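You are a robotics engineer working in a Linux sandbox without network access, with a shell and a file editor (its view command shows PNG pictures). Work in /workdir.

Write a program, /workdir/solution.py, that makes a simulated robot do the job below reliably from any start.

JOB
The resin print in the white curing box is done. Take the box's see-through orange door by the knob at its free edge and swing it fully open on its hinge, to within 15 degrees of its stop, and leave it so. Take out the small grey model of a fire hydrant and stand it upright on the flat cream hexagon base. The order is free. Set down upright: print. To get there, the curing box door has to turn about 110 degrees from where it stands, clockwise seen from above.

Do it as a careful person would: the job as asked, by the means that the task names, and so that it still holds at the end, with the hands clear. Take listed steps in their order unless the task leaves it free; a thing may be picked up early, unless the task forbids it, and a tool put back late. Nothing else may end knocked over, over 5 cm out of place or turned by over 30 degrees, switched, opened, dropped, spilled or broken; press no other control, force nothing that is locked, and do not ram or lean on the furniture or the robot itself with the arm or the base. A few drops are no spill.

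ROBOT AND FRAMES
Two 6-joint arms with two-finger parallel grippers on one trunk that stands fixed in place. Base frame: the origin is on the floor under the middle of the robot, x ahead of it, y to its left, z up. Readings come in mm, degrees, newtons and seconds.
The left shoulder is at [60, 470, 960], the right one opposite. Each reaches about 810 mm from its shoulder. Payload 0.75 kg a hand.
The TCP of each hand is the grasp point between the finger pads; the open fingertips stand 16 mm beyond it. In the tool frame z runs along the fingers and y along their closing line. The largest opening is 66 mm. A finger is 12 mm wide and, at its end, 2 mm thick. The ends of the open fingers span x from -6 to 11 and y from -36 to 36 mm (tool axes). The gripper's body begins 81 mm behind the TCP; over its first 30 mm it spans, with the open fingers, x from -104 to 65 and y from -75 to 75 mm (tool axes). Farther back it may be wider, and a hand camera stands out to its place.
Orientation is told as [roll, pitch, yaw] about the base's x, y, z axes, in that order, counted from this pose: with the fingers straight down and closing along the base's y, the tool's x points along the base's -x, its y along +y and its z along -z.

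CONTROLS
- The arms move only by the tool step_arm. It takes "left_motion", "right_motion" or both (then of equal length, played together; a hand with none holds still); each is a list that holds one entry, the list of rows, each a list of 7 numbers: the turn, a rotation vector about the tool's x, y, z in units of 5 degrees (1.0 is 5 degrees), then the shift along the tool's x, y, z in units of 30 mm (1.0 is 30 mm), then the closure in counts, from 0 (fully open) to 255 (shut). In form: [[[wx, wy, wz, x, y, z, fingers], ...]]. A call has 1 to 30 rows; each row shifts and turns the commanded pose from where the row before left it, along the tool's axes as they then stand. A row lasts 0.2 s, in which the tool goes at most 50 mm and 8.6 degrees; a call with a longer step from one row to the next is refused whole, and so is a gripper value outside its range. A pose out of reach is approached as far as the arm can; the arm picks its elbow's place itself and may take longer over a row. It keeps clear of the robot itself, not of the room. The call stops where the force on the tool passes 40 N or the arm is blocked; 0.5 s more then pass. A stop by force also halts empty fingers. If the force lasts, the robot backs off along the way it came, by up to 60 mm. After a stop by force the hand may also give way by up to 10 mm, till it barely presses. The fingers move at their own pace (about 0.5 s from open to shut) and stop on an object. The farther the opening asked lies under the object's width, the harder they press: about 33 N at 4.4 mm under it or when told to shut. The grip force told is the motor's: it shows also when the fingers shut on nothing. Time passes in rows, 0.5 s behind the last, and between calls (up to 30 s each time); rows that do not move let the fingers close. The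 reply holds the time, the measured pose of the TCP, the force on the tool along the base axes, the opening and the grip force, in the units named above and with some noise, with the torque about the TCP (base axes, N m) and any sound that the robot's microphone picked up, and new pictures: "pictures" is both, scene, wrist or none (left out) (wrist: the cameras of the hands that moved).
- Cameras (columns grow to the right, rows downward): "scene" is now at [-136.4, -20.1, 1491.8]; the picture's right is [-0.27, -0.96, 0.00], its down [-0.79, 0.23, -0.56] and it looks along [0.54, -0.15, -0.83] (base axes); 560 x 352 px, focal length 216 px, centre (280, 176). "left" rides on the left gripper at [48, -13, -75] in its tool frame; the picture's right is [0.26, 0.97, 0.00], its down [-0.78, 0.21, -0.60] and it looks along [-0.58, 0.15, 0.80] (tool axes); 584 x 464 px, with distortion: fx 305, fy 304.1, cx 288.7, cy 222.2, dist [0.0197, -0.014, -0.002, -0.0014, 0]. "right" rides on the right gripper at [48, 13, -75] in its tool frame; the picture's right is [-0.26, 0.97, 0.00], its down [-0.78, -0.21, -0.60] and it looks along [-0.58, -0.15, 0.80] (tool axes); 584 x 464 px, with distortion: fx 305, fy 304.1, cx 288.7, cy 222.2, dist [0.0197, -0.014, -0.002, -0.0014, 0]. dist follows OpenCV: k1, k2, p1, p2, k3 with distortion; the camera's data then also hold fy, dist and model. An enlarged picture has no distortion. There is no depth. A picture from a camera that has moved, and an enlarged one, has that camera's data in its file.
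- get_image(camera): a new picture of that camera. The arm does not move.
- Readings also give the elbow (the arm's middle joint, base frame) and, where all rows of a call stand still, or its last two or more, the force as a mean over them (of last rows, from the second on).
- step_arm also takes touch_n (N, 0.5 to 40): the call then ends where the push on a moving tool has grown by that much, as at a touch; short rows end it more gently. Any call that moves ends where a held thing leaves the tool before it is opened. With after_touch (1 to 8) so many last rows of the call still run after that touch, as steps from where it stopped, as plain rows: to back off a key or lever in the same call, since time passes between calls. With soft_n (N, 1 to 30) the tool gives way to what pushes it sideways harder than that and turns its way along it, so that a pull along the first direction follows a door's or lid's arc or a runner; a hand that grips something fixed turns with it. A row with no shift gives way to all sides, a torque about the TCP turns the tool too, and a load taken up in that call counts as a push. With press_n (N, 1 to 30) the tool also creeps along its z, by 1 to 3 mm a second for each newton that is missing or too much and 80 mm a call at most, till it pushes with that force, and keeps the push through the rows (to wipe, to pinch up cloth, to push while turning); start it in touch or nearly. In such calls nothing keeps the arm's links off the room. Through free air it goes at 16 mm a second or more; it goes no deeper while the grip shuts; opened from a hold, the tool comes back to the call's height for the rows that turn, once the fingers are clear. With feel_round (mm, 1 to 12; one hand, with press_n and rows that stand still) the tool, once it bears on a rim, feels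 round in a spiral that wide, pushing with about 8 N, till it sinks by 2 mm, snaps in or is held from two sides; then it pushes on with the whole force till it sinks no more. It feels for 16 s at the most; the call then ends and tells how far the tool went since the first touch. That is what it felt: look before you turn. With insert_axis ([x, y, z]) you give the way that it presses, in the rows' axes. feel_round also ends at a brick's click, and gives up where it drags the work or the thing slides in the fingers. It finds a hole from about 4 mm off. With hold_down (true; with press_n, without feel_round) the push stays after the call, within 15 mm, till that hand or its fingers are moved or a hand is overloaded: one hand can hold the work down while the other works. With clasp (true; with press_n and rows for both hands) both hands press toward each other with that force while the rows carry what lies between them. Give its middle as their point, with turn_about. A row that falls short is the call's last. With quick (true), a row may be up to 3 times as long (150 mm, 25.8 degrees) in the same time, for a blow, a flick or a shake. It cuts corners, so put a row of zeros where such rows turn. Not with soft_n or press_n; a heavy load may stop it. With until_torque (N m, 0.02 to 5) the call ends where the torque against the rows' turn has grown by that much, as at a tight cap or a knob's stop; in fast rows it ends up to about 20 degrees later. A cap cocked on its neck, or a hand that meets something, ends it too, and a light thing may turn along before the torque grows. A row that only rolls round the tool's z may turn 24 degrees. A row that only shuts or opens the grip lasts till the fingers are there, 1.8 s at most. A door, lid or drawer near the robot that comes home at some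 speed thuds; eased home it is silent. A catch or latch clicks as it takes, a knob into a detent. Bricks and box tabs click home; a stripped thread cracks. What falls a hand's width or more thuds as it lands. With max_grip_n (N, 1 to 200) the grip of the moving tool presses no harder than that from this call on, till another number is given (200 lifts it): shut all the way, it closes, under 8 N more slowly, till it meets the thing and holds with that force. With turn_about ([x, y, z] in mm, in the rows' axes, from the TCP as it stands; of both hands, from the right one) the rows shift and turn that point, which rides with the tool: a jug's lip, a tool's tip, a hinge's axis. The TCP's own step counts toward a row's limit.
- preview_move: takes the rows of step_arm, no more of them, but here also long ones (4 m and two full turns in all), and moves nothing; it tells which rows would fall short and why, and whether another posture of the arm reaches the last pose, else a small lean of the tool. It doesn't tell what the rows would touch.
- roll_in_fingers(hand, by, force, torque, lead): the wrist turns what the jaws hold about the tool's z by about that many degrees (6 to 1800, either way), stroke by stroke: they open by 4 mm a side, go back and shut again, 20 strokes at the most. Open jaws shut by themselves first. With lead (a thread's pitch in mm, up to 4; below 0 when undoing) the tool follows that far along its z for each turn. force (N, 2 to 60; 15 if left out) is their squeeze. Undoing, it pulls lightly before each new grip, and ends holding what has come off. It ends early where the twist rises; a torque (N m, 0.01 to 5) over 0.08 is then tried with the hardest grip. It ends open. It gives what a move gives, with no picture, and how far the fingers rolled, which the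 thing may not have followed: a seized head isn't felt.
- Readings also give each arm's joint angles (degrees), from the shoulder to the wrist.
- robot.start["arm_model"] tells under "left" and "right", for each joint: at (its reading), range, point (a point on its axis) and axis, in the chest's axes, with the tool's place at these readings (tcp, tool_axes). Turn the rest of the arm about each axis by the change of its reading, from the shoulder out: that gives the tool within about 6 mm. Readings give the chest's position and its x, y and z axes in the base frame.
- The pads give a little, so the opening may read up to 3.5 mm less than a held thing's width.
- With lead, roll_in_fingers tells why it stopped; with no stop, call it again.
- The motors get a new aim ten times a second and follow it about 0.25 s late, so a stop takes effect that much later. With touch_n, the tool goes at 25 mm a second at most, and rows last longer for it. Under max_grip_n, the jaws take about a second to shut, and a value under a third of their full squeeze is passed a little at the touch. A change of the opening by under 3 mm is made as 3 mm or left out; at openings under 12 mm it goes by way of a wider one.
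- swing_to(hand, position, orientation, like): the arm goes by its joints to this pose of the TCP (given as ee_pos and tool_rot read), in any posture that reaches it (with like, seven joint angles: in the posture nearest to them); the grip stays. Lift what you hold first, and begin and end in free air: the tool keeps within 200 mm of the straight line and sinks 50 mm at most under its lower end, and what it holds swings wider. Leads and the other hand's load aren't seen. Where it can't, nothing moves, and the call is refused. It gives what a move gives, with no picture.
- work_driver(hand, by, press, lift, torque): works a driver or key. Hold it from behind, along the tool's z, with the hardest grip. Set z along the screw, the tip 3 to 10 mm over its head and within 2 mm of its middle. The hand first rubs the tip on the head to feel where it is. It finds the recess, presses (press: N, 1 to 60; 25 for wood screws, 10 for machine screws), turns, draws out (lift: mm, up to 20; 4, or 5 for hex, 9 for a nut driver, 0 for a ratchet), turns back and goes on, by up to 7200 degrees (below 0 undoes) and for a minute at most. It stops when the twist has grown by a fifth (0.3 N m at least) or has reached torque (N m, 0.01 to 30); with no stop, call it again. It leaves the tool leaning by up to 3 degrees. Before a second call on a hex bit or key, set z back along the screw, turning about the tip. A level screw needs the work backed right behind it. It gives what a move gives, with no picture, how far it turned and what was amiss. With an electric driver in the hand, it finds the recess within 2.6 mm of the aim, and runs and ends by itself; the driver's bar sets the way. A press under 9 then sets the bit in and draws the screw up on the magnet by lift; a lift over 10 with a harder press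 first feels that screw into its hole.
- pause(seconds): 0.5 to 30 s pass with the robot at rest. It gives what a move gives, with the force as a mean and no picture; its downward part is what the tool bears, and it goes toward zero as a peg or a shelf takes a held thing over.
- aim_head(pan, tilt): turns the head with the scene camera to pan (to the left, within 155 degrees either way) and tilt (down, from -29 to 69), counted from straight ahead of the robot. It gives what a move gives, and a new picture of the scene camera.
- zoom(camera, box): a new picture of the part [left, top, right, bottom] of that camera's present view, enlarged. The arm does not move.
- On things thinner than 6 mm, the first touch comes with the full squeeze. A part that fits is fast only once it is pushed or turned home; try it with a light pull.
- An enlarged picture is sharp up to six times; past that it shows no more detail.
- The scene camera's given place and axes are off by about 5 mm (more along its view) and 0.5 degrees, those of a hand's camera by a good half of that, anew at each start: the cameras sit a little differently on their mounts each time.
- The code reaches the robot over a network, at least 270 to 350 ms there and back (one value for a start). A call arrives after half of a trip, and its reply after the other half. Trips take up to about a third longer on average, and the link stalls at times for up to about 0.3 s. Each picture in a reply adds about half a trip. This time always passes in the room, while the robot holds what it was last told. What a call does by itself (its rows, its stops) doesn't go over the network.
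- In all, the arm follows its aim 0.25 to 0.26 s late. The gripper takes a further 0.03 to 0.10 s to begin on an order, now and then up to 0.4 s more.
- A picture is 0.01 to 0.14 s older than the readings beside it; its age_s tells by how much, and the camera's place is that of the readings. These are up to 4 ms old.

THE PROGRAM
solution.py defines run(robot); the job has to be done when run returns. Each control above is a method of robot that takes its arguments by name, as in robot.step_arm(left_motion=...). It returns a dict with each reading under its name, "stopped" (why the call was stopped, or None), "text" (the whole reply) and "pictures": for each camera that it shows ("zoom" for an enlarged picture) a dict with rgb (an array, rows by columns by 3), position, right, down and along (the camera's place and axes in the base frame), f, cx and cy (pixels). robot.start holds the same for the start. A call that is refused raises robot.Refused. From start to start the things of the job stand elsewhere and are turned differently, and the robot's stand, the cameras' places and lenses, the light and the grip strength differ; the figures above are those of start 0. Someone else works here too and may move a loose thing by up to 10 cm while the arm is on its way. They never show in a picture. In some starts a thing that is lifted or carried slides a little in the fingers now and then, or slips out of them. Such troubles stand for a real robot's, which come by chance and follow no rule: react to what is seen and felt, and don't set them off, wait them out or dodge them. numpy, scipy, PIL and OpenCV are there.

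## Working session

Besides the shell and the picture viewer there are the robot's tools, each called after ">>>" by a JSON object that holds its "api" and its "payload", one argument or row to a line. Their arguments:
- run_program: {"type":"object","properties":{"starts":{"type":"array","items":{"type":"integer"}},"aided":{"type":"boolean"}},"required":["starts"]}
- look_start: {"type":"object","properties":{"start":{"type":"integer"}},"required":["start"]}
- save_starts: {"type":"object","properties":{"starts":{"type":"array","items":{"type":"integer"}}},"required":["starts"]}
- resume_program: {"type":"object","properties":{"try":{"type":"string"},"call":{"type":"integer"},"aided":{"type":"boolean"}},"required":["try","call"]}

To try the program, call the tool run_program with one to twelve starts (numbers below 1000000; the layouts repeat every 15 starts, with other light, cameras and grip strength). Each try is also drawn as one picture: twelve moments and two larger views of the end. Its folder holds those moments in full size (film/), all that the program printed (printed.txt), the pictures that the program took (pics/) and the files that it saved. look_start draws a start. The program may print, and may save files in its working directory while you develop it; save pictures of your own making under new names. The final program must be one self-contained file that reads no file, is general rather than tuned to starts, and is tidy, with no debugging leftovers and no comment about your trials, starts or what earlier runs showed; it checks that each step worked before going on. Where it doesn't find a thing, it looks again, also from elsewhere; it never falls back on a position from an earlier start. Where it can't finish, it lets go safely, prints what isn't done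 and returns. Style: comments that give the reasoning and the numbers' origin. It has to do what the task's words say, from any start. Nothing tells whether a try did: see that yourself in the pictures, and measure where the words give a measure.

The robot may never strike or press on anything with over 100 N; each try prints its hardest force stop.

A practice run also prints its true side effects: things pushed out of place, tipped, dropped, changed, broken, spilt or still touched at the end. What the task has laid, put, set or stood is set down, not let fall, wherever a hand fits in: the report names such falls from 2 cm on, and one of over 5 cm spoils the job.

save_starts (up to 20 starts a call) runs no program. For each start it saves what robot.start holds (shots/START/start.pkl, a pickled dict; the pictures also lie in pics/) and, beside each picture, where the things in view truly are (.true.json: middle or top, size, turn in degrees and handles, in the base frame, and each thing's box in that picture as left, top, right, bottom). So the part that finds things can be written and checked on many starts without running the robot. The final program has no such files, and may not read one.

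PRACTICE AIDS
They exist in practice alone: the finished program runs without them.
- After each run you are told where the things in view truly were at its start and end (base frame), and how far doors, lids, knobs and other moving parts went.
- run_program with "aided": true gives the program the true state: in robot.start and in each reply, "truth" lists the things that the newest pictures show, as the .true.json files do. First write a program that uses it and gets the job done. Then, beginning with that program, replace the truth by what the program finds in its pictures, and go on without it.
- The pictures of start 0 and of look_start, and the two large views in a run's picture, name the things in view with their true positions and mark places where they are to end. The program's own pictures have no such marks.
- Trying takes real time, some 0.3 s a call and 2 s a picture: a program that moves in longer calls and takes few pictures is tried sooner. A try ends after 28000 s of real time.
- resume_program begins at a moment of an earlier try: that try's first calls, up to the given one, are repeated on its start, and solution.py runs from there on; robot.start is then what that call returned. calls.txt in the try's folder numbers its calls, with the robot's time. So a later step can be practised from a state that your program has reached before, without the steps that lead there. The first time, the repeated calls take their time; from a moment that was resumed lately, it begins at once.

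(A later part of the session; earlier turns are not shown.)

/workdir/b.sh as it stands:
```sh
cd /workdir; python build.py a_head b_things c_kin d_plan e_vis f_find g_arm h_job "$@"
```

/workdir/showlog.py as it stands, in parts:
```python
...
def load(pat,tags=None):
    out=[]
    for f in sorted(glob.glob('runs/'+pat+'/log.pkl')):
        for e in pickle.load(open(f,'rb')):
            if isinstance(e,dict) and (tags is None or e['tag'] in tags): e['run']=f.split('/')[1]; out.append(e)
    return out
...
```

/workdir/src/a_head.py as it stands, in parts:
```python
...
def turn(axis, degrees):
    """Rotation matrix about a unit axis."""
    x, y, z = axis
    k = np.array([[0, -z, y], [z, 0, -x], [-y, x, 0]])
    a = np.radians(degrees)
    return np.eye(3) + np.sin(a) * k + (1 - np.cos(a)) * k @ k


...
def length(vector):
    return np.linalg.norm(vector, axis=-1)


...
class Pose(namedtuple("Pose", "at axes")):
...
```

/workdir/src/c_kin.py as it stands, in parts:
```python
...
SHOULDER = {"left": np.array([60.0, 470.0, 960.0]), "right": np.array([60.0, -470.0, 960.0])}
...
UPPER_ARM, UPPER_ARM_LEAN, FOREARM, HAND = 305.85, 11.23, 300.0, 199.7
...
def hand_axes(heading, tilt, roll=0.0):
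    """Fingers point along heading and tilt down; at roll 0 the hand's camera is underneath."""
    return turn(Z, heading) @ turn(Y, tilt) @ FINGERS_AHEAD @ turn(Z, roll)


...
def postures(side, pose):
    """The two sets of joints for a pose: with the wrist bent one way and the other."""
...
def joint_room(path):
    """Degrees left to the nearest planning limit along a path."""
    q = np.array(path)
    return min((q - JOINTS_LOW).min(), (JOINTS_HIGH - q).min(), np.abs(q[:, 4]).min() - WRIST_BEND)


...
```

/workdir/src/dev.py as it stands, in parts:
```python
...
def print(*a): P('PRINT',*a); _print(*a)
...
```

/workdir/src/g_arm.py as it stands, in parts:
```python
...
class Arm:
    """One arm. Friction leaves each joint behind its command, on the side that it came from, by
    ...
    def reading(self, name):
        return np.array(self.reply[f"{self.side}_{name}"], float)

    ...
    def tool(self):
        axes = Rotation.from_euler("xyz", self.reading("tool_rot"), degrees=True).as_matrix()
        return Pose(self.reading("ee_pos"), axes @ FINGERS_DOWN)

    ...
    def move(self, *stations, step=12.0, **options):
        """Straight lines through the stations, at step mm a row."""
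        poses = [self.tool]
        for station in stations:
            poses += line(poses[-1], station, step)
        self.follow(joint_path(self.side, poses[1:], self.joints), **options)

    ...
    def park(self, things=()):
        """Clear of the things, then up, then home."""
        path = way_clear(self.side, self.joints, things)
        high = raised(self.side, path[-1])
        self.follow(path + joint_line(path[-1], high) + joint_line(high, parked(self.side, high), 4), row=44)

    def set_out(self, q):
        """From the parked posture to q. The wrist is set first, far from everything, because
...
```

```bash
cd /workdir; cat src/e_vis* src/f_find*
```

```text
# ---------------------------------------------------------------------------------------------
# Seeing. A shape is a list of layers, a layer a list of convex parts, a part an array of points.
# Each layer adds the outline of its parts taken together.
# ---------------------------------------------------------------------------------------------
def lathe(profile, corners=32):
    """A part turned about z from (radius, height) pairs."""
    a = np.arange(corners) * 2 * np.pi / corners
    return np.concatenate([np.c_[r * np.cos(a), r * np.sin(a), np.full(corners, z)]
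                           for r, z in profile])


def cuboid(*block):
    return np.array(list(itertools.product(*np.reshape(block, (3, 2)))), float)


# The box's outline: of its lid, with the walls, and with the foot. Its edges are rounded.
BOX_TOP = cuboid(-99, 99, -99, 99, BOX_HEIGHT - 1, BOX_HEIGHT - 1)
BOX_SHAPE = [[cuboid(-99, 99, -99, 99, low, BOX_HEIGHT - 1)] for low in (CEILING + 1, FLOOR, 6)]
# The knob's frame has the door's axes and stands in the middle of its head.
KNOB_PARTS = [lathe(profile) @ turn(Y, -90).T for profile in (
    [(9.5, -5), (11, -3.5), (11, 3.5), (9.5, 5)], [(5, -18), (5, -3)])]
DOOR_SHAPE = [[cuboid(*DOOR_BLOCKS[0])], [part + KNOB for part in KNOB_PARTS]]
BASE_TOP = lathe([(BASE_RADIUS - 1, BASE_HEIGHT)], 6)
BASE_SHAPE = [[BASE_TOP], [np.r_[lathe([(BASE_RADIUS, 0), (BASE_RADIUS, BASE_HEIGHT - 1)], 6), BASE_TOP]]]
# The chamber's frame has the box's axes and stands in the middle of the turntable's top.
CHAMBER_SHAPE = [[lathe([(PLATE_RADIUS, 0)], 64)],
                 [cuboid(-98, 92, -92, 92, FLOOR - PLATE, FLOOR - PLATE)]]
PRINT_PARTS = [lathe(profile) for profile in PRINT_PROFILES]
PRINT_SHAPE = [PRINT_PARTS, PRINT_PARTS[2:]]

Fit = namedtuple("Fit", "pose quality")  # quality: the share of the outline that lies on edges


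class View:
    """A picture without distortion, with its camera."""

    def __init__(self, rgb, camera, f, centre):
        self.rgb, self.camera, self.f, self.centre = rgb, camera, f, centre
        self.size = np.array(self.rgb.shape[1::-1])
        # The root evens out edges in shade and in light; blurring takes out the grain.
        self.tone = np.sqrt(cv2.GaussianBlur(self.rgb / np.float32(255), (0, 0), 1.2) + 0.01)
        gx, gy = (cv2.Sobel(self.tone, cv2.CV_32F, *order) / 8 for order in ((1, 0), (0, 1)))
        self.xx, self.xy, self.yy = (gx * gx).sum(2), (gx * gy).sum(2), (gy * gy).sum(2)

    @classmethod
    def of(cls, picture):
        axes = np.array([picture[k] for k in ("right", "down", "along")], float).T
        return cls(picture["rgb"], Pose(np.array(picture["position"], float), axes),
                   picture["f"], np.array([picture["cx"], picture["cy"]]))

    def project(self, points):
        p = self.camera.to_local(points)
        return self.centre + self.f * p[..., :2] / np.maximum(p[..., 2:], 1.0)

    def shows(self, points):
        pixels = self.project(points)
        return ((pixels > 0) & (pixels < self.size)).all(-1)

    def pixel_size(self, point):
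        return self.camera.to_local(point)[2] / self.f

    @staticmethod
    def sample(image, pixels):
        return map_coordinates(image, [pixels[..., 1] - 0.5, pixels[..., 0] - 0.5], order=1)

    def colour(self, points):
        """The median colour at these points."""
        pixels = self.project(points)
        return np.array([np.median(self.sample(self.rgb[..., c].astype(float), pixels))
                         for c in range(3)])

    def plan(self, middle, half_width, pixel):
        """The level plane through middle, as a camera far above would see it."""
        n, far = int(2 * half_width / pixel), 1e6
        row, column = (np.mgrid[:n, :n] + 0.5 - n / 2) * pixel
        source = self.project(middle + column[..., None] * X - row[..., None] * Y) - 0.5
        rgb = cv2.remap(self.rgb, source.astype(np.float32), None, cv2.INTER_LINEAR)
        return View(rgb, Pose(middle + far * Z, turn(X, 180)), far / pixel, np.full(2, n / 2))

    def on_plane(self, point, plane):
        """Where the line of sight through a point meets the xy plane of a frame."""
        eye, seen = plane.to_local([self.camera.at, point])
        return plane.to_world(eye + (seen - eye) * eye[2] / (eye[2] - seen[2]))

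    def nearer_and_farther(self, pose, distances):
        sight = pose.at - self.camera.at
        return [pose.shifted(sight * by / length(sight)) for by in distances]

    def outline(self, shape, pose, spacing=3.0):
        """Points of the outline in the shape's frame, and their normals in the picture."""
        points, normals = [], []
        for layer in shape:
            flat = [self.project(pose.to_world(part)).astype(np.float32) for part in layer]
            hulls = [cv2.convexHull(corners, returnPoints=False)[:, 0] for corners in flat]
            for k, (part, hull) in enumerate(zip(layer, hulls)):
                ahead = np.roll(hull, -1)
                sides = (flat[k][ahead] - flat[k][hull]).astype(float)
                ends = np.r_[0, np.cumsum(length(sides))]
                along = np.arange(spacing / 2, ends[-1], spacing)
                i = np.searchsorted(ends, along, "right") - 1
                share = ((along - ends[i]) / length(sides[i]))[:, None]
                spots = part[hull[i]] * (1 - share) + part[ahead[i]] * share
                pixels = self.project(pose.to_world(spots))
                shown = np.ones(len(spots), bool)
                for other in set(range(len(layer))) - {k}:
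                    polygon = flat[other][hulls[other]]
                    shown &= np.array([cv2.pointPolygonTest(polygon, tuple(pixel), False) < 0
                                       for pixel in pixels], bool)
                points.append(spots[shown])
                normals.append((sides[i, ::-1] * (1, -1) / length(sides[i])[:, None])[shown])
        return np.concatenate(points), np.concatenate(normals)

    def search(self, shape, guesses, reach, count, blur=1.5):
        """Slide each guess across the picture by up to reach mm; the poses that match best.
        Only the edges' direction counts, so neither light nor wood grain favours a place."""
        strength = self.xx + self.yy + 0.012 ** 2  # weaker edges than this are mostly grain
        field = cv2.GaussianBlur(np.dstack([self.xx - self.yy, 2 * self.xy]) / strength[..., None],
                                 (0, 0), blur)
        found = []
        for guess in guesses:
            points, normals = self.outline(shape, guess, 4.0)
            scale = self.pixel_size(guess.at)
            r = int(reach / scale) + 1
            padded = np.pad(field, ((2 * r, 2 * r), (2 * r, 2 * r), (0, 0)))
            score = np.zeros((2 * r + 1, 2 * r + 1), np.float32)
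            for (u, v), (a, b) in zip(self.project(guess.to_world(points)).astype(int), normals):
                if -r <= u < self.size[0] + r and -r <= v < self.size[1] + r:
                    window = padded[v + r:v + 3 * r + 1, u + r:u + 3 * r + 1]
                    score += window @ np.float32([a * a - b * b, 2 * a * b]) / len(points)
            rows, columns = np.nonzero((score == cv2.dilate(score, np.ones((15, 15)))) & (score > 0))
            for k in np.argsort(-score[rows, columns])[:count]:
                shift = self.camera.axes @ [columns[k] - r, rows[k] - r, 0] * scale
                found.append((score[rows[k], columns[k]], guess.shifted(shift)))
        return [pose for _, pose in sorted(found, key=lambda item: -item[0])[:count]]

    def nearest_edges(self, pixels, normals, reach):
        """Offsets along the normals to the best edges within reach, and where there is one."""
        steps = np.arange(-reach - 0.5, reach + 0.6, 0.5)
        spots = pixels[:, None] + normals[:, None] * steps[:, None]
        xx, xy, yy = (self.sample(image, spots) for image in (self.xx, self.xy, self.yy))
        a, b = normals[:, :1], normals[:, 1:]
        across = xx * a * a + 2 * xy * a * b + yy * b * b
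        edge = np.sqrt(np.maximum(4 * across - 3 * (xx + yy), 0))  # 0 when 30 degrees askew
        before, here, after = edge[:, :-2], edge[:, 1:-1], edge[:, 2:]
        worth = np.where((here >= before) & (here > after) & (here > 0.005),
                         np.sqrt(np.minimum(here, 0.05)) * np.exp(-(steps[1:-1] / reach) ** 2), 0)
        best = np.arange(len(pixels)), worth.argmax(1)
        peak = (before - after)[best] / np.minimum((before - 2 * here + after)[best], -1e-9)
        return steps[1:-1][best[1]] + 0.25 * np.clip(peak, -1, 1), worth[best] > 0

    def fit(self, shape, guess, spread, reaches=(8, 6, 4, 3, 2, 2)):
        """Draw the outline onto the edges. Spread tells how far the guess may be off: along
        the base's axes and about them, 0 where it is sure."""
        def placed(change):
            return Pose(guess.at + (change * spread)[:3], turn_by((change * spread)[3:]) @ guess.axes)

        change = np.zeros(6)
        for reach in reaches:
            points, normals = self.outline(shape, placed(change))
            pixels = self.project(placed(change).to_world(points))
            offsets, found = self.nearest_edges(pixels, normals, reach)
            slopes = np.stack([((self.project(placed(change + nudge).to_world(points)) - pixels)
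                                * normals).sum(1) * 100 for nudge in np.eye(6) / 100], 1)
            step = np.zeros(6)
            for _ in range(5):  # least squares that let go of points on other things' edges
                weighted = slopes.T * found / (1 + ((offsets - slopes @ step) * 4 / reach) ** 2)
                step = np.linalg.solve(weighted @ slopes + np.eye(6), weighted @ offsets - change)
            change = change + step
        in_view = np.sum(self.shows(placed(change).to_world(points)))
        on_edges = np.sum(found & (np.abs(offsets - slopes @ step) < 1.2))
        return Fit(placed(change), on_edges / max(in_view, len(points) * 0.6))


def best_of(fits, least):
    return max((fit for fit in fits if fit.quality >= least), key=lambda f: f.quality, default=None)



# ---------------------------------------------------------------------------------------------
# Finding the things. Each finder gives None where it is not sure.
# ---------------------------------------------------------------------------------------------
def level(pose):
    return Pose(pose.at, turn(Z, bearing(pose.axes[:, 0])))


def orangeness(rgb):
    """Near 1 where the door has taken the blue out of the light, 0 on grey."""
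    rgb = np.asarray(rgb, float)
    return np.clip((rgb[..., 0] - rgb[..., 2]) / (rgb[..., 0] + 12), 0, 1)


def find_box(view, middle, reach):
    """The shut box within reach of a point on the table: a square lid with the orange door on
    one of the sides that face the camera."""
    plan = view.plan(middle + BOX_HEIGHT * Z, reach + 150, 3.0)
    guesses = [Pose(middle, turn(Z, yaw)) for yaw in range(0, 90, 5)]
    fit = best_of([view.fit(BOX_SHAPE, guess, np.array([15, 15, 20, 0, 0, 3]))
                   for guess in plan.search([[BOX_TOP]], guesses, reach, 4)], 0.45)
    if fit is None:
        return None
    face = block_points((-104, -104, -80, 80, 80, 210))
    sides = [Pose(fit.pose.at, fit.pose.axes @ turn(Z, yaw)) for yaw in (0, 90, 180, 270)]
    seen = [(view.colour(side.to_world(face)), side) for side in sides
            if side.to_local(view.camera.at)[0] < -BOX_HALF]
    colour, box = min(seen, key=lambda item: item[0][2])  # the door lets the least blue through
    return box if orangeness(colour) > 0.15 else None


def refind_box(view, box):
    """The box near where it was, whatever its door does."""
    fit = best_of([view.fit(BOX_SHAPE, guess, np.array([10, 10, 10, 0, 0, 3]))
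                   for guess in view.search(BOX_SHAPE, [box], 30, 2)], 0.45)
    return fit and fit.pose


def find_door(view, box):
    """The door's angle, from the edges of what is orange; others are the box's own."""
    orange = np.repeat(255 * orangeness(view.rgb)[..., None] ** 3, 3, 2).astype(np.uint8)
    view = View(orange, view.camera, view.f, view.centre)
    doors = [door_pose(box, angle) for angle in np.arange(-2, DOOR_STOP + 4)]
    fit = best_of([view.fit(DOOR_SHAPE[:1], door, np.array([1, 1, 1, 0, 0, 2]), (4, 3, 2))
                   for door in view.search(DOOR_SHAPE[:1], doors, 2, 3)], 0.35)
    return fit and -bearing(box.axes.T @ fit.pose.axes[:, 0])


def find_knob(view, knob, reach):
    guesses = view.nearer_and_farther(knob, range(-30, 31, 10))
    fit = best_of([view.fit([KNOB_PARTS], guess, np.array([15, 15, 15, 3, 3, 3]))
                   for guess in view.search([KNOB_PARTS], guesses, reach, 6, 2)], 0.68)
    return fit and Pose(fit.pose.at, knob.axes)


def find_base(view, middle, reach, doubt, lean):
    """The hexagon within reach of a point on the table. The camera's height over the table is
    known to doubt mm, and its tilt to lean degrees."""
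    fits = []
    for rise in np.linspace(-doubt, doubt, 5 if doubt > 0.05 * length(middle - view.camera.at) else 1):
        spot = middle + rise * Z
        plan = view.plan(spot + BASE_HEIGHT * Z, reach + BASE_RADIUS, 1.5)
        guesses = [Pose(spot, turn(Z, yaw)) for yaw in range(0, 60, 6)]
        fits += [view.fit(BASE_SHAPE, guess, np.array([8, 8, doubt, lean, lean, 5]), (12, 8, 6, 4, 3, 2, 2))
                 for guess in plan.search([[BASE_TOP]], guesses, reach, 2)]

    def is_cream(fit):
        red, green, blue = view.colour(fit.pose.to_world(lathe([(30, BASE_HEIGHT)])))
        return green > 90 and 0.6 * red < blue < 1.1 * red

    fit = best_of(filter(is_cream, fits), 0.4)
    return fit and fit.pose


def find_chamber(view, box, doubt, lean):
    """The box as a hand camera sees it, from its turntable and the edges of its floor."""
    chamber = Pose(box.to_world(PLATE * Z), box.axes)
    guesses = view.nearer_and_farther(chamber, np.linspace(-doubt, doubt, 5))
    spread = np.array([doubt, doubt, doubt, lean, lean, lean]) / 2
    fit = best_of([view.fit(CHAMBER_SHAPE, guess, spread, (20, 16, 12, 8, 6, 4, 3, 2, 2))
                   for guess in view.search(CHAMBER_SHAPE[:1], guesses, 2 * doubt, 3, 3)], 0.25)
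    return fit and Pose(fit.pose.to_world(-PLATE * Z), fit.pose.axes)


def find_print(view, ground, reach):
    """The print standing on the xy plane of ground, within reach of its origin."""
    steps = np.arange(-(reach // 20), reach // 20 + 1) * 20.0
    guesses = [Pose(ground.to_world([x, y, 0]), ground.axes)
               for x in steps for y in steps if np.hypot(x, y) <= reach + 10]
    fit = best_of([view.fit(PRINT_SHAPE, Pose(view.on_plane(guess.at, ground), ground.axes),
                            np.array([4, 4, 1, 0.5, 0.5, 0]))
                   for guess in view.search(PRINT_SHAPE, guesses, 16, 4)], 0.4)
    return fit and fit.pose


def find_held(view, guess, closing):
    """The print between the fingers, where it may have slid or swung about their closing line."""
    middle = guess.to_world(38 * Z)
    guesses = [Pose(middle + swing @ (guess.at - middle), swing @ guess.axes)
               for swing in (turn(closing, angle) for angle in range(-30, 31, 10))]
    guesses = [pose for guess in guesses for pose in view.nearer_and_farther(guess, (-5, 0, 5, 10))]
    fit = best_of([view.fit(PRINT_SHAPE, pose, np.array([4, 4, 4, 4, 4, 4]), (12, 8, 6, 4, 3, 2, 2))
                   for pose in view.search(PRINT_SHAPE, guesses, 18, 4, 2.5)], 0.35)
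    return fit and fit.pose
```

```bash
cd /workdir; cat lib.py t2.py t3.py sl.py; ls runs; cat runs/013_start1/dev.txt | tail -40; cat runs/013_start7/dev.txt | tail -25
```

```text
import sys,pickle,glob,time
from showlog import load,label
from mont import mont
import os
for f in ['a_head.py','b_things.py','c_kin.py','d_plan.py','e_vis.py','f_find.py']:
    if os.path.exists('/workdir/src/'+f): exec(compile(open('/workdir/src/'+f).read(),f,'exec'))
np.set_printoptions(precision=1,suppress=True,linewidth=200)
def canvas(v,s=1,gamma=1):
    im=cv2.resize(v.rgb[:,:,::-1].copy(),None,fx=s,fy=s,interpolation=cv2.INTER_CUBIC)
    return (255*(im/255.)**gamma).astype(np.uint8)
def dots(im,v,P,s=1,col=(0,255,0),r=3):
    for u in np.atleast_2d(v.project(P)):
        if abs(u).max()<5000: cv2.circle(im,(int(round(u[0]*s*4-2)),int(round(u[1]*s*4-2))),r,col,-1,cv2.LINE_AA,2)
    return im
def show(im,v,shape,pose,s=1,col=(0,255,0),sp=5): return dots(im,v,pose.to_world(v.outline(shape,pose,sp/s)[0]),s,col)
def wire(im,v,pose,b,s=1,col=(0,255,0)):
    C=cuboid(*b)
    for i in range(8):
        for j in range(i):
            if bin(i^j).count('1')==1 and length(C[i]-C[j])>0: dots(im,v,pose.to_world(np.linspace(C[i],C[j],int(length(C[i]-C[j])/2)+2)),s,col,2)
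def tbox(e):
    o=e['truth']['curing box']; return Pose(np.array([*o['centre'][:2],760.]),turn(Z,o['yaw']))
def hit(v,pose,u,axis,val):
    o=pose.to_local(v.camera.at); d=pose.axes.T@v.camera.axes@np.r_[(np.array(u)-v.centre)/v.f,1]
    return o+d*(val-o[axis])/d[axis]
_best_of=best_of; Q=[]
def best_of(fits,least):
    fits=list(fits); Q[:]=sorted([round(float(f.quality),2) for f in fits])[::-1]; return _best_of(fits,least)
def err(p,t): return 'NONE' if p is None else f"{p.at-t.at} {turn_of(p.axes@t.axes.T)}"
def tbase(e):
    o=e['truth']['bare hexagon base']; return Pose(np.array([*o['centre'][:2],760.]),turn(Z,o['yaw']))
LAYOUTS={0:(544,49,45),1:(580,14,45),2:(570,0,0),4:(509,84,45),6:(570,-100,0),7:(615,49,45),10:(544,120,45),11:(620,-50,0)}
def lbox(k): x,y,a=LAYOUTS[k]; return Pose(np.array([x,y,760.]),turn(Z,a))
from lib import *
print(len(HAND_POINTS))
for k in map(int,sys.argv[1].split(',')):
    box=lbox(k); print('layout',k)
    for p in [(-50,0),(-30,40),(-30,-40),(0,0),(0,55),(0,-55),(20,18),(30,40),(30,-40),(50,0)]:
        t=time.time(); r=plan_reach('right',box,104,Pose(box.to_world([*p,PLATE]),box.axes))
        print('  ',p,r and (tuple(r[0]),np.round(r[1]).astype(int).tolist(),round(float(r[2]),1)),round(time.time()-t,1))
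from lib import *
H={0:(0,618,-214),1:(1,725,-289),2:(2,512,-172),3:(1,660,-188),4:(4,669,-267),6:(6,506,-349),7:(7,702,-229),8:(0,514,-161),10:(10,624,-184),11:(11,602,-325),12:(1,646,-168),14:(0,693,-337)}
for n,(k,x,y) in H.items():
    box=lbox(k); t=time.time(); qp=plan_peek(box,104); foot=Pose(box.to_world([-50,0,PLATE]),box.axes)
    reach,q=plan_reach(box,104,foot); held=print_grip(foot,reach).inverse().times(foot)
    pth=joint_line(qp,q)
    r=plan_carry(box,104,Pose(np.array([x,y,760.]),np.eye(3)),held,q)
    print(n,np.round(qp).astype(int),tuple(reach),np.round(q).astype(int),round(joint_room(pth)),round(clearance('right',pth,obstacles(box,104))),r and (r[0],np.round(r[1][-1]).astype(int).tolist(),len(r[1]),round(joint_room(r[1]))),round(time.time()-t,1))
from lib import *
# usage: sl.py run idx,idx,.. cols scale
SH=dict(find_chamber=lambda p:(CHAMBER_SHAPE,Pose(p.to_world(PLATE*Z),p.axes)),find_print=lambda p:(PRINT_SHAPE,p),find_held=lambda p:(PRINT_SHAPE,p),find_base=lambda p:(BASE_SHAPE,p),find_knob=lambda p:([KNOB_PARTS],p),find_box=lambda p:(BOX_SHAPE,p),refind_box=lambda p:(BOX_SHAPE,p),find_lying=lambda p:(PRINT_SHAPE,p))
ims=[]; s=float(sys.argv[3])
for spec in sys.argv[1].split():
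  run,idx=spec.split(':'); L=load(run)
  for i in map(int,idx.split(',')):
    e=L[i]; v=View.of(e['pic']); im=canvas(v,s,0.8)
    for name,a,r,q in e['calls']:
        if isinstance(r,tuple) and name in SH: show(im,v,*SH[name](Pose(*r[1:])),s,(0,255,0) if 'print' in name or 'held' in name else (255,200,0),7)
    ims.append(label(im,f"{run[-9:]} {i} "+' '.join(f"{c[0][5:]}{c[3][:1]}" for c in e['calls'])))
mont(ims,'tmp/m.png',int(sys.argv[2]),1)
002_start1
003_start0
004_start0
005_start1
005_start2
006_start2
007_start0
007_start2
008_start3
008_start6
009_start0
009_start1
009_start6
012_start6
013_start0
013_start1
013_start2
013_start7
014_start6
plan_reach (Reach(heading=5, tilt=30, height=38, short=0), array([ 39.8,  26.7, 112.6, 159.9,  20.7,  18.5])) 0.2
  r #44 t=107.8 [472.6 -95.7 874.7] err [ 0.9  0.2 -0.5] [ 0.1  0.2 -0.2] F [-10 -12   5] q [ 40  27 112 160  21  19] op 66.0
[13] find_chamber [0.82, 0.62, 0.59] [583.5  -4.8 755.5] moved [-4.2 -4.2 -7.9] [-0.7  0.8  0.2]
[13] find_print [0.86, 0.35, 0.25] [548.6 -39.8 820.3] moved [ 0.4  0.2 -0.4] [ 0.3 -0.3  0. ]
  r #46 t=110.8 [502.3 -68.  868.5] err [-0.7  1.7 -0.3] [-0.  -0.2  0.5] F [-12 -10   4] q [ 40  33 102 151  15  28] op 66.0
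[14] find_chamber [0.63, 0.62, 0.62] [582.4  -3.  757.2] moved [-1.1  1.8  1.7] [ 0.1 -0.1 -0.4]
[14] find_print [0.25, 0.25, 0.24] None
PRINT Print: the print is no longer where it was; backing out.
  r #49 t=115.3 [466.  -95.7 870. ] err [-1.3  0.9 -1.3] [-0.1  0.1  0.2] F [13 10 -8] q [ 40  27 113 161  20  18] op 66.0
plan_peek [ 29.9   6.3 119.   99.1  25.3  69.4] 0.1
  r #50 t=121.5 [ 443.2 -149.3  983.9] err [-1.1  2.1 -0.5] [ 0.  -0.2  0.1] F [14 10 -5] q [ 30   6 119 100  25  68] op 66.0
[15] find_chamber [0.77, 0.72, 0.53] [587.1  -1.2 763.4] moved [4.8 1.8 6.1] [ 0.3 -0.4  0.3]
[15] find_print [0.78, 0.78, 0.78] [602.    8.6 827.5] moved [12.4 12.1  1.2] [ 0.  -0.1  0. ]
plan_reach (Reach(heading=5, tilt=33, height=38, short=0), array([ 39.7,  26. , 111. , 152.6,  15.4,  25.6])) 0.3
  r #52 t=128.2 [472.8 -96.4 876.2] err [ 0.9 -0.1  0.4] [-0.2  0.2  0.1] F [-10 -11   4] q [ 40  26 111 151  15  27] op 66.0
[16] find_chamber [0.75, 0.75, 0.63] [582.9  -5.2 755.6] moved [-4.2 -4.  -7.8] [-0.7  0.8  0.2]
[16] find_print [0.18, 0.15, 0.11] None
  r #54 t=131.1 [496.2 -72.9 869.7] err [-1.6  1.6 -0.3] [ 0.2 -0.2  0.1] F [-11 -12   5] q [ 40  31 102 142  11  37] op 66.0
[17] find_chamber [0.61, 0.59, 0.59] [583.3  -2.8 757.3] moved [0.3 2.4 1.8] [ 0.6 -0.6 -0.8]
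[17] find_print [0.28, 0.12, 0.11] None
  r #56 t=134.0 [523.6 -47.6 870.2] err [-0.8  0.2  0.5] [-0.1  0.1  0.3] F [ -9 -13   8] q [ 40  36  92 127   8  53] op 66.0
[18] find_chamber [0.63, 0.62, 0.62] [581.8  -0.9 759.8] moved [-1.4  1.9  2.5] [-0.1 -0.   0.2]
[18] find_print [0.69, 0.31, 0.19] [597.6   9.7 823.2] moved [ 0.6  0.6 -0.6] [ 0.2 -0.1  0. ]
  r #58 t=136.9 [550.2 -20.6 870.8] err [-1.9  0.2 -0.5] [-0.2  0.   0. ] F [-9 -8 10] q [ 41  42  80  78   6 102] op 66.0
[19] find_chamber [0.56, 0.56, 0.56] [583.2   3.9 764.6] moved [1.3 4.8 4.7] [ 0.6 -0.4 -0.3]
[19] find_print [0.64, 0.26, 0.25] [598.7  14.1 827.4] moved [ 0.2  0.4 -0.8] [-0.   0.1  0. ]
  r #60 t=139.7 [577.9  -9.4 872.7] err [-1.4 -0.1 -1.4] [0.1 0.1 0.1] F [-14  -6   9] q [ 40  47  71  53   8 127] op 66.0
[20] find_chamber [0.56, 0.56, 0.56] [581.5   8.1 767.1] moved [-1.7  4.2  2.5] [0.2 0.6 1.1]
[20] find_print [0.68, 0.32, 0.28] [597.8  19.6 828.8] moved [ 0.3  1.1 -1. ] [ 1.3 -1.2  0. ]
  r #62 t=142.6 [599.   18.3 866.1] err [-0.5  0.5 -0.6] [-0.2 -0.1  0.1] F [-21 -14   6] q [ 40  55  55  31  14 149] op 66.0
[21] find_chamber [0.46, 0.46, 0.39] [579.5  11.9 767.1] moved [-2.   3.8  0. ] [ 0.5 -0.1  0.6]
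[21] find_print [0.68, 0.37, 0.32] [595.2  22.5 828.8] moved [-0.4 -0.5 -0.1] [-0.  -0.7  0. ]
  r #64 t=144.6 [595.8  20.4 863.9] err [-1.2  0.  -2.8] [-0.4  0.4  0.2] F [18 12 -6] q [ 40  55  56  34  15 146] op 66.0
  r #65 t=145.9 [595.1  20.5 867.9] err [-1.9  0.1  1.2] [-0.1  0.1  0.2] F [ 16  10 -10] q [ 40  55  56  35  14 145] op 66.0
[22] find_chamber [0.43, 0.36, 0.33] [579.4  11.1 767.4] moved [-0.1 -0.8  0.3] [-0.3  0.7  0.5]
[22] find_print [0.68, 0.42, 0.23] [595.   21.6 828.8] moved [-0.8 -0.4 -0.1] [ 0.1 -0.8 -0. ]
   TEXT the right wrist leant on something, up to 17 N
[23] find_held [0.65, 0.64, 0.58] [594.6  20.4 829.7] moved [-0.3 -1.2  1. ] [-0.1 -1.2  1.9]
   TEXT the right wrist leant on something, up to 19 N
  r #69 t=151.0 [595.1  19.3 868.1] err [-0.4  0.1 -3.8] [-0.1  0.   0. ] F [10 10 -4] q [ 40  55  57  34  14 146] op 31.2
[11] find_door [0.75, 0.68, 0.65] 108.23305159798569
[12] find_base [0.96, 0.94] [ 688.5 -234.4  755.4] moved [ 118.5 -154.4   -0.7] up [0. 0.]
[13] find_base [0.71, 0.71] [ 687.8 -234.1  755.8] moved [-0.7  0.3  0.5] up [0. 0.]
plan_peek [ 33.3  13.5 109.4  94.5  23.9  71.4] 0.1
  r #45 t=98.5 [ 396.8 -622.8 1317.5] err [-1.   1.6  0.9] [-0.  -0.1  0.3] F [2 0 0] q [  0 -27 114  75 -53  10] op 66.0
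  r #47 t=106.3 [ 462.5 -104.7  983.1] err [-1.5  2.9  2. ] [0.3 0.1 0.3] F [0 2 5] q [ 34  13 109  94  24  72] op 66.0
[14] find_chamber [0.77, 0.4, 0.4] [603.   59.5 757.9] moved [ 0.1 16.1  1.8] [-4.7 -5.1  7.5]
[14] find_print [0.83, 0.55, 0.46] [566.6  25.3 820.5] moved [-30.6 -39.    0. ] [ 0.3 -0.2 -0. ]
plan_reach (Reach(heading=5, tilt=42, height=38, short=0), array([ 42.4,  33.9,  91.9,  44.2,   9. , 121.2])) 0.2
  r #49 t=112.9 [493.6 -43.7 867.5] err [0.4 1.  1.2] [ 0.2 -0.2  0.3] F [-10 -10   7] q [ 42  34  92  46   9 119] op 66.0
[15] find_chamber [0.43, 0.43, 0.43] [600.3  64.3 763.3] moved [-2.7  4.8  5.4] [ 1.2 -3.8 -1.8]
[15] find_print [0.28, 0.21, 0.19] None
  r #51 t=115.7 [494.9 -20.2 863.2] err [-0.   0.8  0.1] [ 0.2 -0.   0.2] F [-10  -7   7] q [ 45  37  89  29   3 137] op 66.0
[16] find_chamber [0.71, 0.71, 0.71] [600.1  64.2 757.4] moved [-0.2 -0.  -5.8] [-1.8  4.7  1.9]
[16] find_print [0.64, 0.26, 0.24] [564.6  30.1 821.4] moved [-0.1 -0.5  0.5] [-0.1  0.1 -0. ]
  r #53 t=118.4 [521.5  -5.3 867.9] err [ 1.4 -1.7 -0.3] [-0.3 -0.1 -0. ] F [-16 -14   2] q [ 44  42  75  19  17 148] op 66.0
[17] find_chamber [0.66, 0.65, 0.65] [604.9  56.7 757. ] moved [ 4.9 -7.6 -0.5] [-0.2  0.1  0. ]
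[17] find_print [0.15, 0.14, 0.08] None
PRINT Print: the print is no longer where it was; backing out.
  r #56 t=123.2 [497.9 -46.7 867.7] err [ 0.5 -0.4 -1. ] [ 0.   0.1 -0.2] F [15 12 -7] q [ 42  34  90  35  12 131] op 66.0
plan_peek [ 33.5  16.2 102.1  76.5  27.3  80.7] 0.1
  r #57 t=128.4 [470.6 -91.8 984.7] err [ 0.3 -0.5 -1.9] [-0.3 -0.1  0.1] F [14 10 -3] q [ 33  16 102  76  27  81] op 66.0
[18] find_chamber [0.73, 0.55, 0.5] [604.5  55.9 755.8] moved [-0.4 -0.7 -1.1] [ 0.7 -0.7 -0.2]
[18] find_print [0.77, 0.77, 0.76] [623.5  63.  820.5] moved [24.5  2.1  2.1] [ 0.2 -0.3 -0. ]
plan_reach None 0.2
```

```bash
cd /workdir; cat runs/013_start0/dev.txt; python - <<'E'
import pickle,glob
s=pickle.load(open(sorted(glob.glob('shots/*/start.pkl'))[0],'rb'))
import pprint
pprint.pprint(s['arm_model']['right'],width=200)
E
```

```text
  l #1 t=5.2 [ 269.5  468.8 1070.2] err [ 1.5 -1.4 -0.5] [-1.1 -0.1 -0.1] F [13 -1  8] q [  1 -26 113  -1  96 -54] op 65.9
  r #2 t=8.7 [ 277.4 -471.  1069.5] err [ 1.  -0.8 -0.8] [ 0.5 -0.1 -0.1] F [12  2  5] q [ -1 -26 114   0  94  38] op 65.9
[0] find_box [0.69, 0.68, 0.68] [543.2  44.2 764.2] moved [-26.8 124.2   4.2] up [0. 0.]
[1] refind_box [0.73, 0.41] [548.4  45.1 760.8] moved [ 5.2  0.9 -3.4] [0.  0.  0.1]
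[1] find_door [0.55, 0.54, 0.54] -2.1563122348281065
plan_swing Swing(side='right', tilt=30, twist=45, goal=52, joints=array([ 21.4,  22.5, 112.8, -71.9, -44.5,  94.8])) 0.4
  r #7 t=20.9 [ 485.6 -158.6  925.9] err [-2.4  0.6 -4.7] [0.  0.6 0.4] F [3 0 6] q [ 21  23 113 -72 -45  95] op 65.9
[2] find_knob [0.99, 0.98, 0.76] [490.3 -79.8 899.8] moved [-23.3  19.2  -6. ] [0. 0. 0.]
  r #9 t=23.8 [ 481.2 -100.6  906.2] err [ 0.1  0.7 -2.5] [-0.  -0.  -0.1] F [-12  -8   5] q [ 30  28 109 -62 -40  89] op 65.9
[3] find_knob [0.99, 0.97, 0.92] [494.2 -78.7 902.8] moved [3.9 1.1 3. ] [0. 0. 0.]
  r #11 t=26.1 [493.3 -79.9 900. ] err [-0.9 -1.2 -2.8] [-0.3  0.1  0.1] F [-15 -12   4] q [ 31  32 103 -63 -38  92] op 65.9
[4] find_knob [0.97, 0.82, 0.63] [495.2 -79.4 902.5] moved [ 0.9 -0.7 -0.4] [0. 0. 0.]
  r #14 t=30.6 [ 450.2 -103.2  906.2] err [3.8 0.4 4.5] [ 0.3 -0.5 -0. ] F [12  6 -3] q [ 40  22 121 -16 -34  59] op 18.0
  r #15 t=32.9 [ 400.4 -115.7  908.7] err [ 4.5 -0.5  2.5] [ 0.6 -0.3 -0.3] F [10  8 -2] q [ 54  18 129  33 -40  31] op 18.0
  r #16 t=35.1 [ 343.4 -110.6  910.5] err [3.  0.2 1.8] [ 1.1 -0.1 -0.7] F [  1 -11   5] q [ 72  19 125  75 -55  13] op 18.0
  r #18 t=39.0 [ 279.9 -124.2  931. ] err [ 1.4  1.5 -3.5] [-0.3  0.  -0.1] F [  3  13 -10] q [ 83  12 131  85 -61  10] op 65.9
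  r #20 t=48.0 [ 379.6 -642.1 1286.2] err [ 2.5  1.4 -2.7] [ 0.4  0.5 -0.3] F [13  2  6] q [  1 -26 113  86 -61   9] op 65.9
[5] refind_box [0.78, 0.41] [546.5  44.9 762. ] moved [-1.9 -0.2  1.2] [0. 0. 0.]
[5] find_door [0.43, 0.41, 0.39] 55.065865445269786
plan_swing Swing(side='left', tilt=30, twist=-15, goal=106.0, joints=array([ -82.8,   42.1,   68.6, -111.9,  -58. ,   65.4])) 0.5
  l #24 t=61.3 [ 289.1 -106.5  935. ] err [-2.4  1.8 -5.8] [0.8 0.2 0.2] F [-1  0  4] q [ -83   42   69 -112  -58   65] op 65.9
[6] find_knob [0.87, 0.85, 0.73] [ 350.4 -126.4  907.3] moved [0.9 1.7 0.3] [0. 0. 0.]
  l #26 t=63.8 [ 326.2 -119.6  914.9] err [-3.4 -0.3 -4.5] [ 0.6  0.2 -0.4] F [-5 21  3] q [ -79   48   63 -112  -55   68] op 65.9
[7] find_knob [0.95, 0.94, 0.59] [ 349.9 -126.   907.8] moved [-0.4  0.4  0.4] [0. 0. 0.]
  l #28 t=66.0 [ 347.8 -126.1  904.6] err [-2.1 -0.1 -3.2] [ 0.1  0.2 -0.2] F [-7 25  3] q [ -77   51   59 -112  -53   69] op 65.9
[8] find_knob [1.0, 0.71, 0.51] [ 349.5 -125.5  908. ] moved [-0.5  0.5  0.3] [0. 0. 0.]
  l #31 t=70.6 [ 301.2 -103.8  904.5] err [ 0.3 -0.5 -0.2] [-0.1 -0.2  0.2] F [  5 -20  -6] q [-78  37  85 -95 -37  56] op 18.7
  l #32 t=72.9 [262.6 -69.4 904.5] err [ 0.2 -1.5  0. ] [0.  0.1 0.4] F [  4 -17  -6] q [-77  27 105 -65 -23  33] op 18.4
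  l #33 t=75.1 [235.2 -24.6 903.7] err [ 0.1 -2.1 -0.8] [-0.2  0.4  0.1] F [  4 -15  -5] q [-71  19 120  -2 -20 -16] op 18.4
  l #35 t=79.3 [214.5  33.2 930.8] err [ 0.8 -0.2 -6.4] [0.6 0.2 0.1] F [  6 -14  -9] q [-71   6 132  -3 -19 -14] op 65.5
  l #37 t=87.9 [ 467.9  473.5 1340.4] err [ 2.1 -0.3 -2.7] [0.  0.8 0.1] F [13  1  8] q [  0 -26 113  -4 -18 -14] op 65.5
[9] refind_box [0.78, 0.4] [546.4  44.8 762. ] moved [-0.1 -0.1  0. ] [0. 0. 0.]
[9] find_door [0.63, 0.63, 0.58] 107.0329091342843
[10] find_base [0.92, 0.92] [ 621.5 -218.1  761.2] moved [  51.5 -138.1   -0.8] up [0. 0.]
[11] find_base [0.76, 0.76] [ 615.9 -216.6  766.6] moved [-5.7  1.5  5.4] up [0. 0.]
plan_peek [ 55.2   6.3 118.4 -99.2  23.5 -66.8] 0.1
  r #42 t=93.2 [ 376.3 -643.5 1285.8] err [ 1.5  1.4 -1.5] [-0.1  0.   0.6] F [12  3  6] q [  0 -26 114  86 -61  10] op 65.9
  r #44 t=103.9 [ 403.6 -106.9  984.1] err [-4.2 -0.2 -2.9] [-0.1  0.3  0.1] F [-1  3  5] q [ 56   6 119 -99  24 -66] op 65.9
[12] find_chamber [0.73, 0.73, 0.48] [526.1  67.1 759.5] moved [-20.3  22.3  -2.5] [-2.1 -1.5  4.4]
[12] find_print [0.81, 0.81, 0.49] [492.   32.3 822.2] moved [-32.4 -37.   -0.3] [ 0.4 -0.3 -0. ]
plan_reach (Reach(heading=-5, tilt=36, height=38, short=0), array([  52.2,   27.2,  108. , -138.2,   12. ,  -38.4])) 0.2
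  r #46 t=109.3 [425.8 -43.7 869.1] err [-0.5  0.  -1. ] [ 0.2  0.4 -0.2] F [-9 -9  5] q [  52   27  108 -138   12  -38] op 65.9
[13] find_chamber [0.55, 0.46, 0.46] [521.9  64.8 754.5] moved [-4.2 -2.3 -5.1] [1.8 1.6 0.1]
[13] find_print [0.59, 0.29, 0.23] [490.4  34.6 815.6] moved [ 0.9  6.6 -1.4] [-0.4 -1.4 -0. ]
  r #48 t=112.0 [440.8 -26.8 862.1] err [-0.4 -1.2 -0.7] [-0.  -0.1 -0. ] F [-11  -9   7] q [  51   31  102 -140    9  -36] op 65.9
[14] find_chamber [0.69, 0.69, 0.56] [524.3  65.3 755. ] moved [2.4 0.5 0.5] [-1.7 -1.6 -0.4]
[14] find_print [0.66, 0.22, 0.15] [492.3  33.6 816. ] moved [ 1.3 -3.6 -0. ] [ 0.5 -1.6 -0. ]
  r #50 t=114.8 [453.7  -5.1 863.1] err [-2.8  2.5 -0.3] [0.4 0.5 0.5] F [ -6 -11   8] q [  52   35   95 -113    8  -63] op 65.9
  r #51 t=116.0 [456.1  -5.8 864.5] err [-0.4  1.8  1.1] [ 0.1 -0.3  0.2] F [-7 -7  7] q [  52   35   95 -113    9  -65] op 65.9
[15] find_chamber [0.69, 0.69, 0.68] [525.6  67.2 758. ] moved [1.3 1.9 3. ] [ 0.5 -0.1  0.6]
[15] find_print [0.67, 0.27, 0.25] [493.1  33.7 818.5] moved [-0.7 -0.9 -0.2] [-0.8  0.3  0. ]
  r #53 t=118.7 [469.   13.9 866.5] err [-1.3  0.   1.2] [0.4 0.3 0.1] F [ -9 -10   8] q [ 52  38  89 -93   7 -84] op 65.9
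[16] find_chamber [0.66, 0.66, 0.66] [528.1  67.5 760.7] moved [2.5 0.3 2.7] [ 0.2 -0.3 -0.4]
[16] find_print [0.89, 0.29, 0.25] [493.3  31.2 822.8] moved [-1.7 -2.7  2. ] [-0.4  0.1  0. ]
  r #55 t=121.3 [492.5  32.5 860.2] err [ 0.5  0.4 -0.6] [ 0.4  0.1 -0.2] F [ -8 -11   8] q [  52   43   80  -70    8 -107] op 65.9
[17] find_chamber [0.64, 0.54, 0.53] [531.4  64.9 764.5] moved [ 3.3 -2.6  3.9] [-1.1 -0.4  0.1]
[17] find_print [0.91, 0.22, 0.18] [496.   30.4 824.2] moved [-0.3  0.7 -2.9] [ 1.2 -0.3 -0. ]
  r #57 t=123.7 [495.7  33.2 864.3] err [1.3 1.3 2.1] [ 0.4 -0.3  0. ] F [ -7 -10   7] q [  51   43   78  -63    9 -115] op 65.9
[18] find_chamber [0.61, 0.61, 0.61] [532.7  65.  764.7] moved [1.3 0.1 0.2] [ 0.1 -0.1 -0.1]
[18] find_print [0.91, 0.26, 0.22] [497.   30.3 824.3] moved [-0.1 -0.1  0.1] [ 1.1 -0.2 -0. ]
[19] find_held [0.76, 0.58, 0.58] [496.7  31.9 825.1] moved [-0.3  1.6  0.8] [ 1.6 -0.5  2.7]
  r #61 t=128.4 [496.2  33.4 872.6] err [ 0.6 -0.2  4.1] [ 0.1 -0.2 -0.1] F [  4   6 -10] q [  51   43   78  -60    9 -119] op 31.0
  r #62 t=129.9 [496.5  34.  868.6] err [0.9 0.4 0.1] [ 0.1 -0.3  0.1] F [-4 -4  6] q [  51   43   78  -63    9 -116] op 31.0
  r #63 t=134.0 [429.3 -45.7 870.4] err [-1.5 -0.4 -3.2] [-0.1  0.3 -0.2] F [11 13 -8] q [  52   27  108 -137   12  -40] op 31.0
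[20] find_held [0.8, 0.63, 0.6] [430.  -47.3 831.7] moved [ 0.  -0.   0.6] [-0.1 -0.1  0.6]
plan_carry 10 0.4
  r #65 t=140.0 [ 543.2 -202.1  860.8] err [-0.8  1.6  1.1] [0.1 0.2 0.2] F [-11  -8   5] q [  36   28  107 -103   21  -61] op 31.0
[21] find_held [0.77, 0.63, 0.56] [ 540.8 -202.6  821.7] moved [-0.5 -0.3 -0.4] [-0.3  0.   1. ]
[22] find_base [0.62, 0.61, 0.61] [ 608.2 -193.3  763.4] moved [-12.9  -3.3 -19.6] up [-0.6  3.5]
  r #68 t=144.1 [ 608.8 -186.7  839.1] err [-1.1  2.9 -1.3] [ 0.5 -0.   0.4] F [-12  -8   6] q [ 34  40  89 -89  20 -80] op 31.0
  r #69 t=145.6 [ 610.  -187.9  828.6] err [0.1 1.7 0.2] [0.  0.  0.2] F [-11  -8   8] q [ 34  42  89 -91  21 -78] op 31.0
[23] find_held [0.76, 0.59, 0.59] [ 608.1 -190.7  789.5] moved [-0.  -0.  -0.1] [ 0.  -0.1  1.3]
  r #71 t=148.4 [ 610.6 -188.8  814.6] err [0.6 0.8 0.1] [ 0.1 -0.3  0.1] F [-9 -6  6] q [ 34  43  89 -96  21 -72] op 31.0
  r #72 t=149.7 [ 611.2 -189.3  813.5] err [1.2 0.3 2. ] [ 0.  -0.1 -0.2] F [-12  -7   8] q [ 34  44  89 -95  21 -73] op 31.0
  r #75 t=154.5 [ 563.1 -194.6  849.2] err [-0.7  1.   0.1] [ 0.2 -0.   0.3] F [ 13   7 -10] q [ 36  33 101 -97  23 -69] op 65.9
[25] find_base [0.65, 0.65, 0.65] [ 611.4 -193.7  761.4] moved [ 3.2 -0.5 -2. ] up [-3.1  0.6]
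[25] find_print [0.72, 0.72, 0.72] [ 609.2 -190.2  774.3] moved [-1.4  3.4 -1.1] [-1.1  1.7 -0. ]
  r #77 t=161.9 [ 461.5 -547.1 1287.7] err [-2.1 -0.6 -0.5] [-0.1  0.2 -0.4] F [13  2  5] q [  0 -27 114 -96  23 -70] op 65.9
[26] refind_box [0.79, 0.39] [546.5  44.8 761.9] moved [ 0.2  0.  -0.1] [ 0.  0. -0.]
[26] find_door [0.66, 0.63, 0.62] 106.99003107650968
PRINT 106.99003107650968 True
{'at': [38.88, 0.34, 0.0, 86.4, -0.02, 93.82, 38.8],
 'axis': [[0.0, 0.0, 1.0], [-0.6278, 0.7784, 0.0], [0.0, 0.0, 0.0], [-0.6278, 0.7784, 0.0], [0.7772, 0.6267, 0.0569], [-0.6277, 0.7784, -0.0003], [-0.0073, -0.0064, -1.0]],
 'point': [[60.0, -470.0, -48.0], [60.0, -470.0, 0.0], [60.0, -470.0, 0.0], [107.7, -431.5, 299.6], [263.2, -306.2, 311.0], [340.9, -243.5, 316.7], [340.1, -244.2, 212.0]],
 'range': [[-175.0, 175.0], [-104.0, 70.0], [0.0, 0.0], [2.0, 178.0], [-175.0, 175.0], [-105.0, 126.0], [-175.0, 175.0]],
 'slides': [False, False, False, False, False, False, False],
 'tcp': [339.5, -244.8, 117.0],
 'tool_axes': [[-1.0, -0.0006, 0.0065], [-0.0006, 1.0, -0.0063], [-0.0065, -0.0064, -1.0]]}
```

```bash
cd /workdir; cat src/x4.py; cat build.py; for r in runs/*; do [ -f $r/printed.txt ] && echo $r; done | head -0; ls runs/013_start7; cat > src/x5.py <<'E'

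def run(robot):
    arm=Arm(robot,'right'); arm.park()
    def pose(d): 
        ax=hand_axes(12,27,180); return Pose(SHOULDER['right']+turn(Z,10)@[d,0,60]+ax[:,2]*HAND,ax)
    q=max(postures('right',pose(520)),key=lambda q:joint_room([q]))
    print(q)
    arm.set_out(q)
    for d in (545,560,572,580,586,591,595,598,600,590,570):
        try: arm.move(pose(d),step=8.0)
        except Trouble as t: print(t)
        print(d,np.round(arm.joints),arm.reading('wrist_force'),round(length(arm.reading('wrist_force'))),arm.tool.at-pose(d).at)
E
sh b.sh x5 dev
```

```text
def _run(robot):
    job=Job(robot)
    for a in job.arms.values(): a.park()
    job.lenses['scene']=View.of(robot.aim_head(pan=-15,tilt=30)['pictures']['scene'])
    arm=job.arms['right']; arm.read(); eye=job.lenses['scene'].camera.at
    for k,q6 in ((0,160),(1,90)):
        best=None
        for q4 in range(-160,161,2):
            q=np.array([62,-15,105,q4,15,q6.__float__()]); t,w,e=forward('right',q)
            link=t.axes@turn(Z,-q6); d=(w-eye)/length(w-eye)
            s=abs(link[:,1-k]@d)-abs(q4)/1000
            if best is None or s>best[0]: best=(s,q)
        arm.follow(joint_line(arm.joints,best[1],4),row=44); print(best)
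        job.look('scene',arm.tool.backed(130).at,130); LOG[-1]['q']=arm.joints
import sys,dis,builtins,types
parts=sys.argv[1:]
src=''.join(open(f'/workdir/src/{p}.py').read() for p in parts)
code=compile(src,'solution.py','exec'); ns={'__name__':'x'}; exec(code,ns)
def walk(c):
    for i in dis.get_instructions(c):
        if i.opname=='LOAD_GLOBAL' and i.argval not in ns and not hasattr(builtins,i.argval): print('UNDEFINED',i.argval,c.co_name)
    for k in c.co_consts:
        if isinstance(k,types.CodeType): walk(k)
walk(code); open('/workdir/solution.py','w').write(src); print(len(src.splitlines()),'lines')
calls.txt
dev.txt
film
film.png
log.pkl
pics
printed.txt
solution.py
1120 lines
```

>>> {"api": "run_program", "payload": {
  "starts": [7],
  "aided": true
}}

```text
start 7: the program ran to its end; ended at 29 s after 14 calls; force stops 2, the hardest at 40 N; side effects: none; picture: runs/015_start7/film.png
truly, at the start (base frame, mm): curing box door middle [544.0, -27.0, 906.0], turned to 0.0 degrees (shut 0.0, open 110.0); bare hexagon base middle [702.0, -229.0, 767.0], turned -72.0 degrees; curing box middle [615.0, 49.0, 877.0], turned 45.0 degrees; start key middle [587.0, -64.0, 793.0], slid to -0.0 (shut 0.0, open 2.0)
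truly, at the end (base frame, mm): curing box door middle [544.0, -27.0, 906.0], turned to 0.0 degrees (shut 0.0, open 110.0); bare hexagon base middle [702.0, -229.0, 767.0], turned -72.0 degrees; pot lid middle [1009.0, -226.0, 791.0], turned -45.0 degrees; shaker switch middle [978.0, -170.0, 791.0], turned to -9.0 degrees (shut -9.0, open 9.0); red paint pot middle [1009.0, -226.0, 776.0], turned -45.0 degrees; pot lid middle [1047.0, -267.0, 791.0], turned -45.0 degrees; black paint pot middle [1047.0, -267.0, 776.0], turned -45.0 degrees; pot lid middle [1085.0, -308.0, 791.0], turned -45.0 degrees; shaker cup middle [1001.0, -110.0, 841.0], slid to -0.0 (shut 0.0, open 4.0); gold paint pot middle [1085.0, -308.0, 776.0], turned -45.0 degrees; unpainted plaque middle [873.0, -74.0, 762.0], turned -39.0 degrees; paint shaker middle [1001.0, -110.0, 795.0], turned 45.0 degrees; mixing cup middle [1082.0, -184.0, 785.0], turned -165.0 degrees; mixing cup middle [1122.0, -243.0, 785.0], turned -165.0 degrees; rough round base middle [817.0, -25.0, 764.0], turned 45.0 degrees; bottle cap middle [1174.0, -307.0, 827.0], turned 15.0 degrees
truly, parts that move: curing box door turns from 0 (shut) to 110 (open) degrees: 0 at the start, 0 to 0 on the way, 0 at the end; start key slides from 0 (shut) to 2 (open) mm: -0 at the start, -0 to -0 on the way, -0 at the end; shaker switch turns from -9 (shut) to 9 (open) degrees: -9 at the start, -9 to -9 on the way, -9 at the end; shaker cup slides from 0 (shut) to 4 (open) mm: -0 at the start, -0 to -0 on the way, -0 at the end
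[ 10.   42.3  71.7  30.4   3.5 148.7]
545 [ 10.  48.  62.  11.   8. 168.] [-24.8  -2.5   2. ] 25 [-2.   1.  -5.6]
560 [ 10.  52.  54.   7.  12. 172.] [-28.3  -3.6   0.6] 29 [ 0.1  1.2 -3.2]
572 [ 10.  55.  48.   7.  14. 172.] [-30.   -4.3   1.4] 30 [-0.9  1.7 -0.8]
580 [ 10.  57.  43.   6.  17. 174.] [-32.3  -4.7   0.5] 33 [-1.1  1.7 -1.6]
586 [ 10.  59.  39.   5.  19. 174.] [-15.7  -2.6   2.5] 16 [-1.1  1.6 -1. ]
591 [ 10.  62.  34.   5.  21. 174.] [-34.5  -5.    1.2] 35 [-0.8  2.1 -0.4]
595 [ 10.  64.  29.   5.  24. 174.] [-36.1  -5.5   1.4] 37 [-0.2  3.4 -0.6]
598 [ 10.  66.  25.   5.  26. 174.] [-33.2  -5.1   0.4] 34 [-0.5  3.4  0.3]
600 [ 10.  67.  23.   5.  27. 174.] [-31.6  -4.7  -0.2] 32 [-1.1  3.   0.1]
the right arm stopped: stopped in row 4 (right hand): the force on the tool passed its limit at 40 N (the readings are from after the stop); the commanded pose is now the measured one
590 [ 10.  64.  30.   5.  24. 174.] [-35.1  -5.7   0.9] 36 [ 3.4  3.3 -2.6]
the right arm stopped: stopped in row 3 (right hand): the force on the tool passed its limit at 40 N (the readings are from after the stop); the commanded pose is now the measured one
570 [ 10.  61.  35.   7.  21. 172.] [-34.4  -4.8   0.5] 35 [19.2  7.1  2.7]
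```

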